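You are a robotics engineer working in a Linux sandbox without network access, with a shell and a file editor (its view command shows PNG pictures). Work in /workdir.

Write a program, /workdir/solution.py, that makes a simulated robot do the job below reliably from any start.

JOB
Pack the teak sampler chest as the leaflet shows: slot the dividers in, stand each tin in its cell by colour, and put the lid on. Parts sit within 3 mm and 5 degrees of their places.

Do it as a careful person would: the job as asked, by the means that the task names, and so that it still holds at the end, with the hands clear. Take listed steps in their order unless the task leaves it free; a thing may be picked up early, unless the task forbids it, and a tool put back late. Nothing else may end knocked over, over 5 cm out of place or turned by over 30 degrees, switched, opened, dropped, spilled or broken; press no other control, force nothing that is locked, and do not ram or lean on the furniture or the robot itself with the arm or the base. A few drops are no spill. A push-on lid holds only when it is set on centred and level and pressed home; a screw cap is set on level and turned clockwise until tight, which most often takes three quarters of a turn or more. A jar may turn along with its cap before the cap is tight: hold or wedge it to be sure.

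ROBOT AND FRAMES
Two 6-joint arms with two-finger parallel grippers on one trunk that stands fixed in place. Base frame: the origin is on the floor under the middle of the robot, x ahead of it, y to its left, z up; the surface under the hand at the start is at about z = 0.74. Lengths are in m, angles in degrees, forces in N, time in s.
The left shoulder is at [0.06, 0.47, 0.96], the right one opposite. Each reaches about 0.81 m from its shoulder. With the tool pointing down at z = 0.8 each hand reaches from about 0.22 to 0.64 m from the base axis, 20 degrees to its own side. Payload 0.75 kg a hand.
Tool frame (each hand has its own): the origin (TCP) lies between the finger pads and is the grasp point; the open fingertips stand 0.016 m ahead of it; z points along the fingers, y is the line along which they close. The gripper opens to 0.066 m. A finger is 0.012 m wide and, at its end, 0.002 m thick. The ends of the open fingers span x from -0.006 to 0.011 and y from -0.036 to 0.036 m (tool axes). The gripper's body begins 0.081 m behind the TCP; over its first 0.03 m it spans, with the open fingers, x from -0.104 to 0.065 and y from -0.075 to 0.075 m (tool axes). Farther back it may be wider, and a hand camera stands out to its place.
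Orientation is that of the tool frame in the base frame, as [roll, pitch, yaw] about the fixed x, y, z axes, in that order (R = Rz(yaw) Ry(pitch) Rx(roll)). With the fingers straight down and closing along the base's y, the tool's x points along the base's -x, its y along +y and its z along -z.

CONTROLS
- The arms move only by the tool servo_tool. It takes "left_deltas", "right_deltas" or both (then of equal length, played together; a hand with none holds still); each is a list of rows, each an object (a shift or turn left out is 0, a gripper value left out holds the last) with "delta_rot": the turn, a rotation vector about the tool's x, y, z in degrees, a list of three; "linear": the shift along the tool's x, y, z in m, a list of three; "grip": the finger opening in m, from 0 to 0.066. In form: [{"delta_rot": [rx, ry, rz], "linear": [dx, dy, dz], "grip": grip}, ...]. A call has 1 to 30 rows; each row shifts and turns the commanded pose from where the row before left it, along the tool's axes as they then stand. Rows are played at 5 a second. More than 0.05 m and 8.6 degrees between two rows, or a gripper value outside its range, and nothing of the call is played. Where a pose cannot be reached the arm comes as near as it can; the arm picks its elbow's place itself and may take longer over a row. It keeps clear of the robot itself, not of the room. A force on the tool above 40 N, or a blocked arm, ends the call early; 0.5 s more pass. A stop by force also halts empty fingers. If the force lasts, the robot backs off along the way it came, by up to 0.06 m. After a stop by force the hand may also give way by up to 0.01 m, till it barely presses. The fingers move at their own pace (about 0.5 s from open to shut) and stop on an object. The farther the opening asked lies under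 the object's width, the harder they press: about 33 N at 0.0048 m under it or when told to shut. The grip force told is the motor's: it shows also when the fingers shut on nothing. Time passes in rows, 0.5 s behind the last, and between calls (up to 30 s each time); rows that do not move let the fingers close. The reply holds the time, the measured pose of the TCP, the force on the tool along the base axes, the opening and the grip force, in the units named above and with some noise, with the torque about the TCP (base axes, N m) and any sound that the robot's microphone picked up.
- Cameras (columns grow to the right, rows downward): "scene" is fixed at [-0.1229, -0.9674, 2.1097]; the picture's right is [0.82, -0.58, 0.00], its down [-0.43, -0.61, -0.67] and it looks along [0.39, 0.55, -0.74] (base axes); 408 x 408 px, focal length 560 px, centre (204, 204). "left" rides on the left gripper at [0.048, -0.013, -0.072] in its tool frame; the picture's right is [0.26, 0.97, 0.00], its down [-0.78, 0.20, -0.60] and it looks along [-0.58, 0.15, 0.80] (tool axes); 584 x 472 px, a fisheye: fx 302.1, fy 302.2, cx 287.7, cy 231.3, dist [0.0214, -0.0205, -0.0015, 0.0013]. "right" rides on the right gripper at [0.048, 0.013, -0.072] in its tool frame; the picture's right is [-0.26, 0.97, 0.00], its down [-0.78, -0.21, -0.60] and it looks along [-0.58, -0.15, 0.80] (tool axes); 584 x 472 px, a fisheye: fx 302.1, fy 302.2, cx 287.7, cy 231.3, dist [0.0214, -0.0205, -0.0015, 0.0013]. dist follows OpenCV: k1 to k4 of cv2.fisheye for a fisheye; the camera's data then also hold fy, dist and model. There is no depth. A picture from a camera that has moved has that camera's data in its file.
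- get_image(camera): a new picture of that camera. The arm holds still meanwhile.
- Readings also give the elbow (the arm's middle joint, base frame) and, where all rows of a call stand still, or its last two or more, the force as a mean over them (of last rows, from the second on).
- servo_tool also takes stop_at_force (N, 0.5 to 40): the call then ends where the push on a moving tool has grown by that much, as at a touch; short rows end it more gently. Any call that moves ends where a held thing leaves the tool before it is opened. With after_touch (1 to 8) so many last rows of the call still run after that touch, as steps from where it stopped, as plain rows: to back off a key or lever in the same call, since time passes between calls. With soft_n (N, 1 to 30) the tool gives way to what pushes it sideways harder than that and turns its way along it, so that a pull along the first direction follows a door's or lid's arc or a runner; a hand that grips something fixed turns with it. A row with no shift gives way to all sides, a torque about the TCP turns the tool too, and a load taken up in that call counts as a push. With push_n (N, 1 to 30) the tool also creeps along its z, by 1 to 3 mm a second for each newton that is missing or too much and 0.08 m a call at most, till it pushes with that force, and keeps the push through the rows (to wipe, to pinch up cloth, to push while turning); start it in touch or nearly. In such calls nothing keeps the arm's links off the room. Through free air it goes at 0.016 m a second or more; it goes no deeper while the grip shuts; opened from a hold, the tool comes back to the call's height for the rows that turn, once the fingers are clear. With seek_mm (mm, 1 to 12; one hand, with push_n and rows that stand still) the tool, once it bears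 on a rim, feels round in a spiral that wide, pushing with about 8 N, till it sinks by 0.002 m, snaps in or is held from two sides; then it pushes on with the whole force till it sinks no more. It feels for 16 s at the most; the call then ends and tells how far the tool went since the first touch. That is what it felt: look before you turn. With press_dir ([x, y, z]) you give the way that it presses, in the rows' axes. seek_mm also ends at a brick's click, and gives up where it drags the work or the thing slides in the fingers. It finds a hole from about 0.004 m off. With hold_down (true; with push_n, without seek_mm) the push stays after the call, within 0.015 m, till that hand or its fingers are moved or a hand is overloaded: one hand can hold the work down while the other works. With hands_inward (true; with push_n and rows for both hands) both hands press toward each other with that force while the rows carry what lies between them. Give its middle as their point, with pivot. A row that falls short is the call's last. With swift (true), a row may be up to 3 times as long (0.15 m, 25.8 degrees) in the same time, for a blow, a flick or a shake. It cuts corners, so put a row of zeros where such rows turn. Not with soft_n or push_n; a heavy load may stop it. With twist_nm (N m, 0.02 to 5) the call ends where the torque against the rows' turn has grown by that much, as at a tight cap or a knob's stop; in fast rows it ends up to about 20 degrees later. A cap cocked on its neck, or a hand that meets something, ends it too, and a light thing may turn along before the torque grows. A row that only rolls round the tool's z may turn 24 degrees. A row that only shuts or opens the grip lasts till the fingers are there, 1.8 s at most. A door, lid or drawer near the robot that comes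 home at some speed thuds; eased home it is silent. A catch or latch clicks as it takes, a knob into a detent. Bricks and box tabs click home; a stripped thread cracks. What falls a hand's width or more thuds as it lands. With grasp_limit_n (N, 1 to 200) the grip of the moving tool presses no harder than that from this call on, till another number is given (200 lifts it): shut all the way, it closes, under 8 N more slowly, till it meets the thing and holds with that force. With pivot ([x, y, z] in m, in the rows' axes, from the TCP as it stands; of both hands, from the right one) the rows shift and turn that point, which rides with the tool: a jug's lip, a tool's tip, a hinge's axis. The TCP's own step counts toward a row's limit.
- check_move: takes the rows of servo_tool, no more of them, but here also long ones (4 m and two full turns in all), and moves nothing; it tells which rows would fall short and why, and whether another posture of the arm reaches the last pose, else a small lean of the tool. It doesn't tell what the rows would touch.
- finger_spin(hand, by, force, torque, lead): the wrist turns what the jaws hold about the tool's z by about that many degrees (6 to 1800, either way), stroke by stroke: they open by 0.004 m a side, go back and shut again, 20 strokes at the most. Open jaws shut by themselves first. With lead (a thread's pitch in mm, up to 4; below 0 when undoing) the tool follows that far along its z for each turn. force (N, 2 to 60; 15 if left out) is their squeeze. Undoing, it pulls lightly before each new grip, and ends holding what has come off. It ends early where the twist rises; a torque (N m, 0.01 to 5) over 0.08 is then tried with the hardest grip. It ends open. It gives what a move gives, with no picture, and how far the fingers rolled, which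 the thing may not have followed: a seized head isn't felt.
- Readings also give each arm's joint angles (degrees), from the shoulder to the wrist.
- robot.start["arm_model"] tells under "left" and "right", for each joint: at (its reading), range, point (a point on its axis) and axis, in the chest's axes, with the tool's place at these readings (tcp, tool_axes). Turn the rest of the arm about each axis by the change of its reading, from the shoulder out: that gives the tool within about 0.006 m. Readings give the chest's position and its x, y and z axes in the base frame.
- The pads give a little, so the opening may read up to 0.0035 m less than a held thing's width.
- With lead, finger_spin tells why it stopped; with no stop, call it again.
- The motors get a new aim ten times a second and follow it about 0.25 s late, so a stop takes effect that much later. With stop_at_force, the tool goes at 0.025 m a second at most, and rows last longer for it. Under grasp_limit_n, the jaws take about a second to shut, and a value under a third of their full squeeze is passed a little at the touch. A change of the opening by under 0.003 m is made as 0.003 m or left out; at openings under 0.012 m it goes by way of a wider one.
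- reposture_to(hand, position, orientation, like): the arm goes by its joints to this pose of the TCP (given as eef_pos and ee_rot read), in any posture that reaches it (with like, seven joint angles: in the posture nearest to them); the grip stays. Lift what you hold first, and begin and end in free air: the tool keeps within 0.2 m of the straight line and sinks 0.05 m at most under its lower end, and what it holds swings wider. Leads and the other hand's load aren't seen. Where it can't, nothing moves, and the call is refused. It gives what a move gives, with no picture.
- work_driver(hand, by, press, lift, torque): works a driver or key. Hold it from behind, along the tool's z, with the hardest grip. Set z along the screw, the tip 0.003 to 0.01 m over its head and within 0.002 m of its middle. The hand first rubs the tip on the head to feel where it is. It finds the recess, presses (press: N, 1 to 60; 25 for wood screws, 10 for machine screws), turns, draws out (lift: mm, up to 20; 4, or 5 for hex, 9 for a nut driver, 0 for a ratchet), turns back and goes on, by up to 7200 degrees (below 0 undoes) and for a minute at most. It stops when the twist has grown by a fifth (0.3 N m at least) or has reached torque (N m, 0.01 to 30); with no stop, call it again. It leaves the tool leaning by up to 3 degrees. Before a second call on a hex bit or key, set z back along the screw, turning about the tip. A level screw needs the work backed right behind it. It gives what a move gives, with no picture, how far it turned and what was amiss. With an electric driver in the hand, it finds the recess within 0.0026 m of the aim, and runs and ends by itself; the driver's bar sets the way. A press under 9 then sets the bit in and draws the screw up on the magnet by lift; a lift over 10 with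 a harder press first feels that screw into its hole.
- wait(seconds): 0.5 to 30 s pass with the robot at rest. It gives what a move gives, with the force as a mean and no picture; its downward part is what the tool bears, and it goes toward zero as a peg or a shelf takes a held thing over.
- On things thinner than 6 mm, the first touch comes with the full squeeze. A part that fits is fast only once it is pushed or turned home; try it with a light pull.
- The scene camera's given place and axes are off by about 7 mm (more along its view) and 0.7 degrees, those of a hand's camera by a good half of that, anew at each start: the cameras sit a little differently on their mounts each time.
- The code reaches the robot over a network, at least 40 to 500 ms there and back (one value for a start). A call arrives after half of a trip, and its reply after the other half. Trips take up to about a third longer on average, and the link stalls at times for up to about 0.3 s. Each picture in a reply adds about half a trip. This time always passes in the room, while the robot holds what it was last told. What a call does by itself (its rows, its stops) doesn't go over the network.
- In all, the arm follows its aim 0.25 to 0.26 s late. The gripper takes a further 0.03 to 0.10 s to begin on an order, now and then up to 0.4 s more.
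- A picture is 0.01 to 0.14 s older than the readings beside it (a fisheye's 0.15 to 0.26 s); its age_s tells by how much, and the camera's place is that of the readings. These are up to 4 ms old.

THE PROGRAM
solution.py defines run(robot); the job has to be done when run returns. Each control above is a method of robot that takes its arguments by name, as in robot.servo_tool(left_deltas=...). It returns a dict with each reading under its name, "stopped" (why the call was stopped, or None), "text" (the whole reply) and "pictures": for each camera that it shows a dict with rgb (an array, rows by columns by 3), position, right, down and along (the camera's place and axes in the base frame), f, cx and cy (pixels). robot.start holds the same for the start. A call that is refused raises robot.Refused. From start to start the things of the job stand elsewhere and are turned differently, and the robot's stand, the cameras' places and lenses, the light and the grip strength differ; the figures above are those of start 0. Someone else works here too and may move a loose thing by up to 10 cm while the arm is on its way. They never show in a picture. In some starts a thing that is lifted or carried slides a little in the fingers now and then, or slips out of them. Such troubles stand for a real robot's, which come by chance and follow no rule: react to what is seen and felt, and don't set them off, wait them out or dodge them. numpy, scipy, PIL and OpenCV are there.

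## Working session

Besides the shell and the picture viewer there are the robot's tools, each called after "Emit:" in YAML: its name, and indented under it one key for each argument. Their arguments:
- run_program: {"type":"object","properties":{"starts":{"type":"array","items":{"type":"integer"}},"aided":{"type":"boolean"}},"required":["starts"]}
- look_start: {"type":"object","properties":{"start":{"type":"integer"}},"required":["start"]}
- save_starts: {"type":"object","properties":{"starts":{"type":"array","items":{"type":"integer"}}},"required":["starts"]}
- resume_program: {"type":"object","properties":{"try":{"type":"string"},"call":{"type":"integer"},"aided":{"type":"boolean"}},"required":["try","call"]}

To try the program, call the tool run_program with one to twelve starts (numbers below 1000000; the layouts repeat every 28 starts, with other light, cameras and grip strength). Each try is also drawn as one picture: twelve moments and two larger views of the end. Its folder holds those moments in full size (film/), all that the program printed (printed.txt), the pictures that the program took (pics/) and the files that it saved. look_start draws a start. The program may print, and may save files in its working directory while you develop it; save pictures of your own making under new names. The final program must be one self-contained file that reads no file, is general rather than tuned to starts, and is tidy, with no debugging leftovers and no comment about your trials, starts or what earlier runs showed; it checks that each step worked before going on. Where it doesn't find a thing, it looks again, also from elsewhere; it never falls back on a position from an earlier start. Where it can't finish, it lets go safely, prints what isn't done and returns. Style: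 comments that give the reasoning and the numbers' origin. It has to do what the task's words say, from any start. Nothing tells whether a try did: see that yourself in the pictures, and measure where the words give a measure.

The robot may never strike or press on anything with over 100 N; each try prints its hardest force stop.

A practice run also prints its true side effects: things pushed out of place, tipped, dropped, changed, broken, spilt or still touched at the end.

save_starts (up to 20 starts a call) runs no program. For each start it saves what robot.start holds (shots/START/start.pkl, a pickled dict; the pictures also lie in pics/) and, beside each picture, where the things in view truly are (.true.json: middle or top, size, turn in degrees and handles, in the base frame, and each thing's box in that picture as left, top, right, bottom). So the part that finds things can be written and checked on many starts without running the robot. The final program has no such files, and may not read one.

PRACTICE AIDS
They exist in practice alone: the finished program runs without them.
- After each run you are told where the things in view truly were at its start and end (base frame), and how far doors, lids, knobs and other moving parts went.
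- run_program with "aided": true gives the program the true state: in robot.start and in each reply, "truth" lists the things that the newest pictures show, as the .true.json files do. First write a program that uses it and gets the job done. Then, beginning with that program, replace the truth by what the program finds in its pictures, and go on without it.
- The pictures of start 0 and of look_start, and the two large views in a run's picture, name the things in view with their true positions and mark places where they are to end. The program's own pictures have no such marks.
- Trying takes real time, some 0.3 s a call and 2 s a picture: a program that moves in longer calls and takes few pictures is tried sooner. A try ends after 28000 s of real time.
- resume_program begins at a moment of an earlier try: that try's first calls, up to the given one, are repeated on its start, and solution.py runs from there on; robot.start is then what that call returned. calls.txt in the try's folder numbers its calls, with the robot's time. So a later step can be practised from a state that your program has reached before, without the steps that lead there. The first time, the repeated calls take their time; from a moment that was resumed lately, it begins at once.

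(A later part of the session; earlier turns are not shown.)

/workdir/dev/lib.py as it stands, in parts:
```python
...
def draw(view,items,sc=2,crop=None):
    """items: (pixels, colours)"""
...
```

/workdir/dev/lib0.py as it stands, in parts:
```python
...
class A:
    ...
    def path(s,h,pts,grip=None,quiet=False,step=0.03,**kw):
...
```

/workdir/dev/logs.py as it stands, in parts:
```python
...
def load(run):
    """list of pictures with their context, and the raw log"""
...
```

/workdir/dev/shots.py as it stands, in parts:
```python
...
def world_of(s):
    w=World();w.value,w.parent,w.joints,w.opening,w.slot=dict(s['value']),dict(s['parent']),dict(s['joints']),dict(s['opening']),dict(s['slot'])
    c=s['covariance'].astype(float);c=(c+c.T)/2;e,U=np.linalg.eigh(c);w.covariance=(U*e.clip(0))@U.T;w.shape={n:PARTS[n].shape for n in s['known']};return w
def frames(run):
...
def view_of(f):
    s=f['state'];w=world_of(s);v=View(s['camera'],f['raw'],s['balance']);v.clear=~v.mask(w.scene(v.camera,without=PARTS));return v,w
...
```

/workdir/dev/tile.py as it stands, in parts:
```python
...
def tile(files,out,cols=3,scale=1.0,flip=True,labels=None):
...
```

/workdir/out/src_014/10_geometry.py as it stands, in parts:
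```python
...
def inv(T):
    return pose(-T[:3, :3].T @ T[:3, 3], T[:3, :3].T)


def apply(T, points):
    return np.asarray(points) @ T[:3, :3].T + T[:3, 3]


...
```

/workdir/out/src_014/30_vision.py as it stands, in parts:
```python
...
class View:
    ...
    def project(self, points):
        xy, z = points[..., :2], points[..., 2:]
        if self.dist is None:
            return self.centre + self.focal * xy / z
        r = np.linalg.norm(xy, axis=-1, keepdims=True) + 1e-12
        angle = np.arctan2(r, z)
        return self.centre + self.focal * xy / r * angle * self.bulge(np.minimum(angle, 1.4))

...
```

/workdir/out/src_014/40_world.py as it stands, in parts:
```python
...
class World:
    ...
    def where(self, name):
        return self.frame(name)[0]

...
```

Emit:
run_program:
  starts: [16,17,18,19,21,22]
  aided: true

```text
start 16: the program ran to its end; ended at 286 s after 195 calls; force stops 0; side effects: none; picture: runs/017_start16/film.png
truly, at the start (base frame, m): teak chest middle [0.578, -0.056, 0.764], turned -74.0 degrees; long divider middle [0.54, 0.156, 0.76], turned -8.0 degrees; short divider middle [0.545, 0.195, 0.76], turned -8.0 degrees; short divider middle [0.535, 0.116, 0.76], turned -8.0 degrees; ginger tin middle [0.593, -0.319, 0.773], turned -49.0 degrees; smoked tin middle [0.523, -0.406, 0.773], turned -83.0 degrees; rosella tin middle [0.584, -0.241, 0.773], turned -66.0 degrees; oolong tin middle [0.514, -0.328, 0.773], turned -100.0 degrees; jasmine tin middle [0.603, -0.396, 0.773], turned -32.0 degrees; pandan tin middle [0.505, -0.251, 0.773], turned -117.0 degrees; teak lid middle [0.558, 0.296, 0.775], turned -8.0 degrees; tin tray middle [0.554, -0.323, 0.746], turned -83.0 degrees
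truly, at the end (base frame, m): teak chest middle [0.316, 0.002, 0.764], turned -91.0 degrees; long divider middle [0.556, 0.17, 0.752], turned -8.0 degrees; short divider middle [0.545, 0.196, 0.76], turned -8.0 degrees; short divider middle [0.53, 0.126, 0.767], turned -3.0 degrees; ginger tin middle [0.594, -0.319, 0.773], turned -49.0 degrees; smoked tin middle [0.523, -0.406, 0.773], turned -83.0 degrees; rosella tin middle [0.555, -0.224, 0.773], turned -67.0 degrees; oolong tin middle [0.494, -0.307, 0.773], turned -109.0 degrees; jasmine tin middle [0.589, -0.376, 0.773], turned -39.0 degrees; pandan tin middle [0.505, -0.251, 0.773], turned -117.0 degrees; teak lid middle [0.567, 0.289, 0.78], turned -18.0 degrees; woodwork tray middle [0.55, 0.23, 0.747], turned -98.0 degrees; tin tray middle [0.554, -0.323, 0.746], turned -83.0 degrees; green t-shirt middle [0.517, 0.502, 0.777], its own corners (two of the hem, then the upper outer ends) [[0.507, 0.419, 0.742], [0.489, 0.509, 0.742], [0.618, 0.519, 0.741], [0.442, 0.445, 0.741]], the middle of its top edge [0.586, 0.59, 0.747], 17% lying open; chest leaflet middle [0.803, -0.064, 0.873], turned -89.0 degrees

start 17: the program ran to its end; ended at 314 s after 186 calls; force stops 0; side effects: none; picture: runs/017_start17/film.png
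truly, at the start (base frame, m): teak chest middle [0.527, 0.034, 0.764], turned 163.0 degrees; long divider middle [0.567, 0.246, 0.76], turned 1.0 degrees; short divider middle [0.566, 0.286, 0.76], turned 1.0 degrees; short divider middle [0.568, 0.206, 0.76], turned 1.0 degrees; ginger tin middle [0.579, -0.23, 0.773], turned -45.0 degrees; smoked tin middle [0.516, -0.322, 0.773], turned -79.0 degrees; rosella tin middle [0.564, -0.154, 0.773], turned -62.0 degrees; oolong tin middle [0.501, -0.246, 0.773], turned -96.0 degrees; jasmine tin middle [0.594, -0.307, 0.773], turned -28.0 degrees; pandan tin middle [0.486, -0.169, 0.773], turned -113.0 degrees; teak lid middle [0.563, 0.387, 0.775], turned 1.0 degrees; woodwork tray middle [0.565, 0.321, 0.747], turned -89.0 degrees; tin tray middle [0.54, -0.238, 0.746], turned -79.0 degrees
truly, at the end (base frame, m): teak chest middle [0.303, -0.013, 0.764], turned 88.0 degrees; long divider middle [0.569, 0.224, 0.756], turned -6.0 degrees; short divider middle [0.566, 0.287, 0.76], turned 1.0 degrees; short divider middle [0.564, 0.209, 0.76], turned -15.0 degrees; ginger tin middle [0.579, -0.23, 0.773], turned -45.0 degrees; rosella tin middle [0.547, -0.136, 0.773], turned -65.0 degrees; oolong tin middle [0.542, -0.271, 0.773], turned -98.0 degrees; jasmine tin middle [0.594, -0.307, 0.773], turned -28.0 degrees; pandan tin middle [0.486, -0.169, 0.773], turned -113.0 degrees; teak lid middle [0.562, 0.397, 0.78], turned -12.0 degrees; tin tray middle [0.54, -0.238, 0.746], turned -79.0 degrees; woodwork tray middle [0.565, 0.322, 0.747], turned -89.0 degrees; green t-shirt middle [0.517, 0.602, 0.777], its own corners (two of the hem, then the upper outer ends) [[0.507, 0.519, 0.742], [0.489, 0.609,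 0.742], [0.618, 0.619, 0.741], [0.442, 0.545, 0.741]], the middle of its top edge [0.586, 0.69, 0.747], 17% lying open; chest leaflet middle [0.811, 0.064, 0.873], turned -93.0 degrees

start 18: the program ran to its end; ended at 258 s after 180 calls; force stops 0; side effects: none; picture: runs/017_start18/film.png
truly, at the start (base frame, m): teak chest middle [0.553, -0.046, 0.764], turned 24.0 degrees; long divider middle [0.573, 0.165, 0.76], turned 1.0 degrees; short divider middle [0.572, 0.205, 0.76], turned 1.0 degrees; short divider middle [0.574, 0.125, 0.76], turned 1.0 degrees; ginger tin middle [0.575, -0.313, 0.773], turned -50.0 degrees; smoked tin middle [0.503, -0.399, 0.773], turned -84.0 degrees; rosella tin middle [0.566, -0.235, 0.773], turned -67.0 degrees; oolong tin middle [0.495, -0.321, 0.773], turned -101.0 degrees; jasmine tin middle [0.583, -0.39, 0.773], turned -33.0 degrees; pandan tin middle [0.487, -0.244, 0.773], turned -118.0 degrees; teak lid middle [0.57, 0.306, 0.775], turned 1.0 degrees; woodwork tray middle [0.571, 0.24, 0.747], turned -89.0 degrees; tin tray middle [0.535, -0.317, 0.746], turned -84.0 degrees
truly, at the end (base frame, m): teak chest middle [0.313, -0.006, 0.764], turned 92.0 degrees; long divider middle [0.57, 0.167, 0.76], turned 1.0 degrees; short divider middle [0.563, 0.189, 0.752], turned 1.0 degrees; short divider middle [0.574, 0.126, 0.76], turned 1.0 degrees; ginger tin middle [0.57, -0.339, 0.773], turned -55.0 degrees; smoked tin middle [0.513, -0.418, 0.773], turned -87.0 degrees; rosella tin middle [0.566, -0.235, 0.773], turned -67.0 degrees; jasmine tin middle [0.583, -0.39, 0.773], turned -33.0 degrees; pandan tin middle [0.487, -0.244, 0.773], turned -118.0 degrees; teak lid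 middle [0.573, 0.31, 0.775], turned 3.0 degrees; woodwork tray middle [0.571, 0.241, 0.747], turned -89.0 degrees; tin tray middle [0.535, -0.317, 0.746], turned -84.0 degrees; green t-shirt middle [0.517, 0.502, 0.777], its own corners (two of the hem, then the upper outer ends) [[0.507, 0.419, 0.742], [0.489, 0.509, 0.742], [0.618, 0.519, 0.741], [0.442, 0.445, 0.741]], the middle of its top edge [0.586, 0.59, 0.747], 17% lying open; chest leaflet middle [0.798, -0.026, 0.873], turned -90.0 degrees

start 19: the program ran to its end; ended at 253 s after 166 calls; force stops 0; side effects: none; picture: runs/017_start19/film.png
truly, at the start (base frame, m): teak chest middle [0.587, -0.032, 0.764], turned -84.0 degrees; long divider middle [0.577, 0.171, 0.76], turned 1.0 degrees; short divider middle [0.576, 0.211, 0.76], turned 1.0 degrees; short divider middle [0.578, 0.131, 0.76], turned 1.0 degrees; ginger tin middle [0.593, -0.277, 0.773], turned -47.0 degrees; smoked tin middle [0.527, -0.367, 0.773], turned -81.0 degrees; rosella tin middle [0.58, -0.2, 0.773], turned -64.0 degrees; oolong tin middle [0.514, -0.29, 0.773], turned -98.0 degrees; jasmine tin middle [0.606, -0.354, 0.773], turned -30.0 degrees; pandan tin middle [0.502, -0.213, 0.773], turned -115.0 degrees; teak lid middle [0.573, 0.312, 0.775], turned 1.0 degrees; woodwork tray middle [0.575, 0.246, 0.747], turned -89.0 degrees
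truly, at the end (base frame, m): teak chest middle [0.313, -0.006, 0.764], turned -90.0 degrees; long divider middle [0.59, 0.165, 0.77], turned -2.0 degrees; short divider middle [0.582, 0.23, 0.752], turned 1.0 degrees; short divider middle [0.578, 0.131, 0.76], turned 1.0 degrees; ginger tin middle [0.586, -0.313, 0.773], turned -64.0 degrees; smoked tin middle [0.539, -0.395, 0.779], turned -82.0 degrees; rosella tin middle [0.563, -0.188, 0.773], turned -67.0 degrees; oolong tin middle [0.514, -0.29, 0.773], turned -98.0 degrees; jasmine tin middle [0.606, -0.354, 0.773], turned -30.0 degrees; pandan tin middle [0.521, -0.236, 0.773], turned -114.0 degrees; teak lid middle [0.568, 0.324, 0.78], turned 8.0 degrees; tin tray middle [0.554, -0.283, 0.746], turned -81.0 degrees; woodwork tray middle [0.575, 0.246, 0.747], turned -89.0 degrees; green t-shirt middle [0.517, 0.552, 0.777], its own corners (two of the hem, then the upper outer ends) [[0.507, 0.469, 0.742], [0.489, 0.559, 0.742], [0.618, 0.569, 0.741], [0.442, 0.495, 0.741]], the middle of its top edge [0.586, 0.64, 0.747], 17% lying open; chest leaflet middle [0.809, -0.001, 0.873], turned -88.0 degrees

start 21: the program ran to its end; ended at 16 s after 10 calls; force stops 0; side effects: none; picture: runs/017_start21/film.png
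truly, at the start (base frame, m): teak chest middle [0.549, 0.043, 0.764], turned 62.0 degrees; long divider middle [0.536, 0.255, 0.76], turned -9.0 degrees; short divider middle [0.542, 0.294, 0.76], turned -9.0 degrees; short divider middle [0.53, 0.215, 0.76], turned -9.0 degrees; ginger tin middle [0.586, -0.228, 0.773], turned -52.0 degrees; smoked tin middle [0.512, -0.311, 0.773], turned -86.0 degrees; rosella tin middle [0.581, -0.15, 0.773], turned -69.0 degrees; oolong tin middle [0.507, -0.233, 0.773], turned -103.0 degrees; jasmine tin middle [0.592, -0.306, 0.773], turned -35.0 degrees; pandan tin middle [0.501, -0.155, 0.773], turned -120.0 degrees; teak lid middle [0.557, 0.394, 0.775], turned -9.0 degrees; tin tray middle [0.547, -0.23, 0.746], turned -86.0 degrees; woodwork tray middle [0.548, 0.329, 0.747], turned -99.0 degrees
truly, at the end (base frame, m): teak chest middle [0.549, 0.043, 0.764], turned 62.0 degrees; long divider middle [0.536, 0.255, 0.76], turned -9.0 degrees; short divider middle [0.542, 0.294, 0.76], turned -9.0 degrees; ginger tin middle [0.586, -0.228, 0.773], turned -52.0 degrees; smoked tin middle [0.512, -0.311, 0.773], turned -86.0 degrees; rosella tin middle [0.581, -0.15, 0.773], turned -69.0 degrees; oolong tin middle [0.507, -0.233, 0.773], turned -103.0 degrees; jasmine tin middle [0.592, -0.306, 0.773], turned -35.0 degrees; pandan tin middle [0.501, -0.155, 0.773], turned -120.0 degrees; teak lid middle [0.557, 0.394, 0.775], turned -9.0 degrees; woodwork tray middle [0.548, 0.329, 0.747], turned -99.0 degrees; chest leaflet middle [0.799, 0.069, 0.873], turned -87.0 degrees; tin tray middle [0.547, -0.23, 0.746], turned -86.0 degrees
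_run(rec)
         ~~~~^^^^^
  File "solution.py", line 1415, in run
    job.ready_chest()
    ~~~~~~~~~~~~~~~^^
  File "solution.py", line 1199, in ready_chest
    self.fetch_chest(self.pick("chest"))
                     ~~~~~~~~~^^^^^^^^^
  File "solution.py", line 1134, in pick
    raise Setback(f"the {name} lies too far for this hold")
<run_path>.Setback: the chest lies too far for this hold

start 22: the program ran to its end; ended at 211 s after 132 calls; force stops 0; side effects: none; picture: runs/017_start22/film.png
truly, at the start (base frame, m): teak chest middle [0.517, 0.014, 0.764], turned 3.0 degrees; long divider middle [0.579, 0.224, 0.76], turned 7.0 degrees; short divider middle [0.574, 0.264, 0.76], turned 7.0 degrees; short divider middle [0.583, 0.184, 0.76], turned 7.0 degrees; ginger tin middle [0.58, -0.228, 0.773], turned -62.0 degrees; smoked tin middle [0.493, -0.297, 0.773], turned -96.0 degrees; rosella tin middle [0.588, -0.15, 0.773], turned -79.0 degrees; oolong tin middle [0.501, -0.22, 0.773], turned -113.0 degrees; jasmine tin middle [0.572, -0.306, 0.773], turned -45.0 degrees; pandan tin middle [0.509, -0.142, 0.773], turned -130.0 degrees; teak lid middle [0.562, 0.364, 0.775], turned 7.0 degrees; woodwork tray middle [0.57, 0.298, 0.747], turned -83.0 degrees
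truly, at the end (base frame, m): teak chest middle [0.302, -0.007, 0.764], turned -89.0 degrees; long divider middle [0.587, 0.265, 0.759], turned 6.0 degrees; short divider middle [0.573, 0.273, 0.76], turned 6.0 degrees; short divider middle [0.582, 0.194, 0.76], turned 6.0 degrees; ginger tin middle [0.58, -0.228, 0.773], turned -62.0 degrees; smoked tin middle [0.498, -0.313, 0.773], turned -95.0 degrees; rosella tin middle [0.588, -0.15, 0.773], turned -79.0 degrees; oolong tin middle [0.529, -0.209, 0.773], turned -114.0 degrees; jasmine tin middle [0.578, -0.289, 0.773], turned -35.0 degrees; pandan tin middle [0.486, -0.143, 0.773], turned -131.0 degrees; teak lid middle [0.56, 0.371, 0.775], turned 6.0 degrees; tin tray middle [0.54, -0.224, 0.746], turned -96.0 degrees; woodwork tray middle [0.57, 0.306, 0.747], turned -84.0 degrees; green t-shirt middle [0.517, 0.602, 0.777], its own corners (two of the hem, then the upper outer ends) [[0.507, 0.519, 0.742], [0.489, 0.609, 0.742], [0.618, 0.619, 0.741], [0.442, 0.545, 0.741]], the middle of its top edge [0.586, 0.69, 0.747], 17% lying open; chest leaflet middle [0.815, 0.033, 0.873], turned -91.0 degrees
```

```bash
cd /workdir/dev && python3 story.py '017_*' | grep -E "==|SETBACK|DROPP|STOPP" | cut -c1-150; cat > drops.py <<'EOF'
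import sys;sys.path.insert(0,'/workdir/dev')
from shots import *
NAME={'lid':'teak lid','long divider':'long divider','first short divider':'short divider','second short divider':'short divider','yellow tin':'ginger tin','black tin':'smoked tin','red tin':'rosella tin','blue tin':'oolong tin','white tin':'jasmine tin','green tin':'pandan tin'}
def drops(pattern):
    for d in sorted(glob.glob(f'/workdir/runs/{pattern}')):
        run=d.split('/')[-1];log=pickle.load(open(d+'/log.pkl','rb'));F=frames(run);T={};c=0
        for n,kw,r in log[1:]:
            if n!='note': c+=1;T[c]=r.get('truth',[])
        for n,kw,r in log:
            if n=='note' and kw['name']=='phase' and kw['text'].startswith('DROPPED'):
                name=' '.join(kw['text'].split()[1:-1]);fs=[F[c] for c in F if kw['call']<c and 'state' in F[c] and name not in F[c]['state']['known']][:4]
                last=World.where(world_of(fs[0]['state']),name)[:2,3]
                ts=sorted([t for t in T[fs[0]['call']] if t['name']==NAME[name]],key=lambda t:np.linalg.norm(t['centre'][:2]-last))
                yield run,name,fs,ts[0] if ts else None
if __name__=='__main__':
    ims=[];labs=[]
    for run,name,fs,t in drops(sys.argv[1]):
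        if t is None or not any(k in name for k in sys.argv[2].split('|')): continue
        f=fs[1];v,w=view_of(f);u=v.project(apply(inv(w.where(v.camera)),t['centre'])).astype(int);im=draw(v,[],1)
        raw=np.pad(f['raw']['rgb'][...,::-1],((200,200),(200,200),(0,0)));ims.append(raw[u[1]+200-100:u[1]+300,u[0]+200-130:u[0]+330][::-1,::-1].copy());labs.append(f"{run[9:]} {name[:6]} t{t['tilt']} z{t['centre'][2]}")
    tile(ims,'/workdir/out/t.png',4,1.4,flip=False,labels=labs)
EOF
python3 drops.py '017_*' 'divider|lid'
```

```text
== 017_start16
59 DROPPED second short divider 0
91 DROPPED long divider -3
113 DROPPED blue tin -26
134 DROPPED white tin -22
153 DROPPED red tin -26
187 DROPPED lid -1
== 017_start17
52 DROPPED second short divider 2
78 DROPPED long divider -4
106 DROPPED black tin 20
131 DROPPED red tin -20
150 DROPPED blue tin 18
178 DROPPED lid -9
== 017_start18
60 DROPPED first short divider -8
84 DROPPED long divider 0
106 DROPPED black tin 23
125 DROPPED yellow tin 24
144 DROPPED blue tin 22
172 DROPPED lid 5
== 017_start19
53 DROPPED long divider 1
77 DROPPED first short divider -0
98 DROPPED yellow tin 32
117 DROPPED red tin -30
136 DROPPED black tin 28
158 DROPPED lid -5
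== 017_start21
== 017_start22
48 DROPPED long divider 1
70 SETBACK the fingers missed the first short divider
84 DROPPED green tin -15
103 DROPPED white tin -22
119 STOPPED ["right joints allow a turn about the tool's z of: [170.0, -180.0]", 'stopped in row 8 (right hand): the held thing left the tool; the com
120 SETBACK the black tin slipped out of the fingers
131 STOPPED ["left joints allow a turn about the tool's z of: [190.0, -150.0]", 'stopped in row 5 (left hand): the held thing left the tool; the comma
132 SETBACK the lid slipped out of the fingers
```

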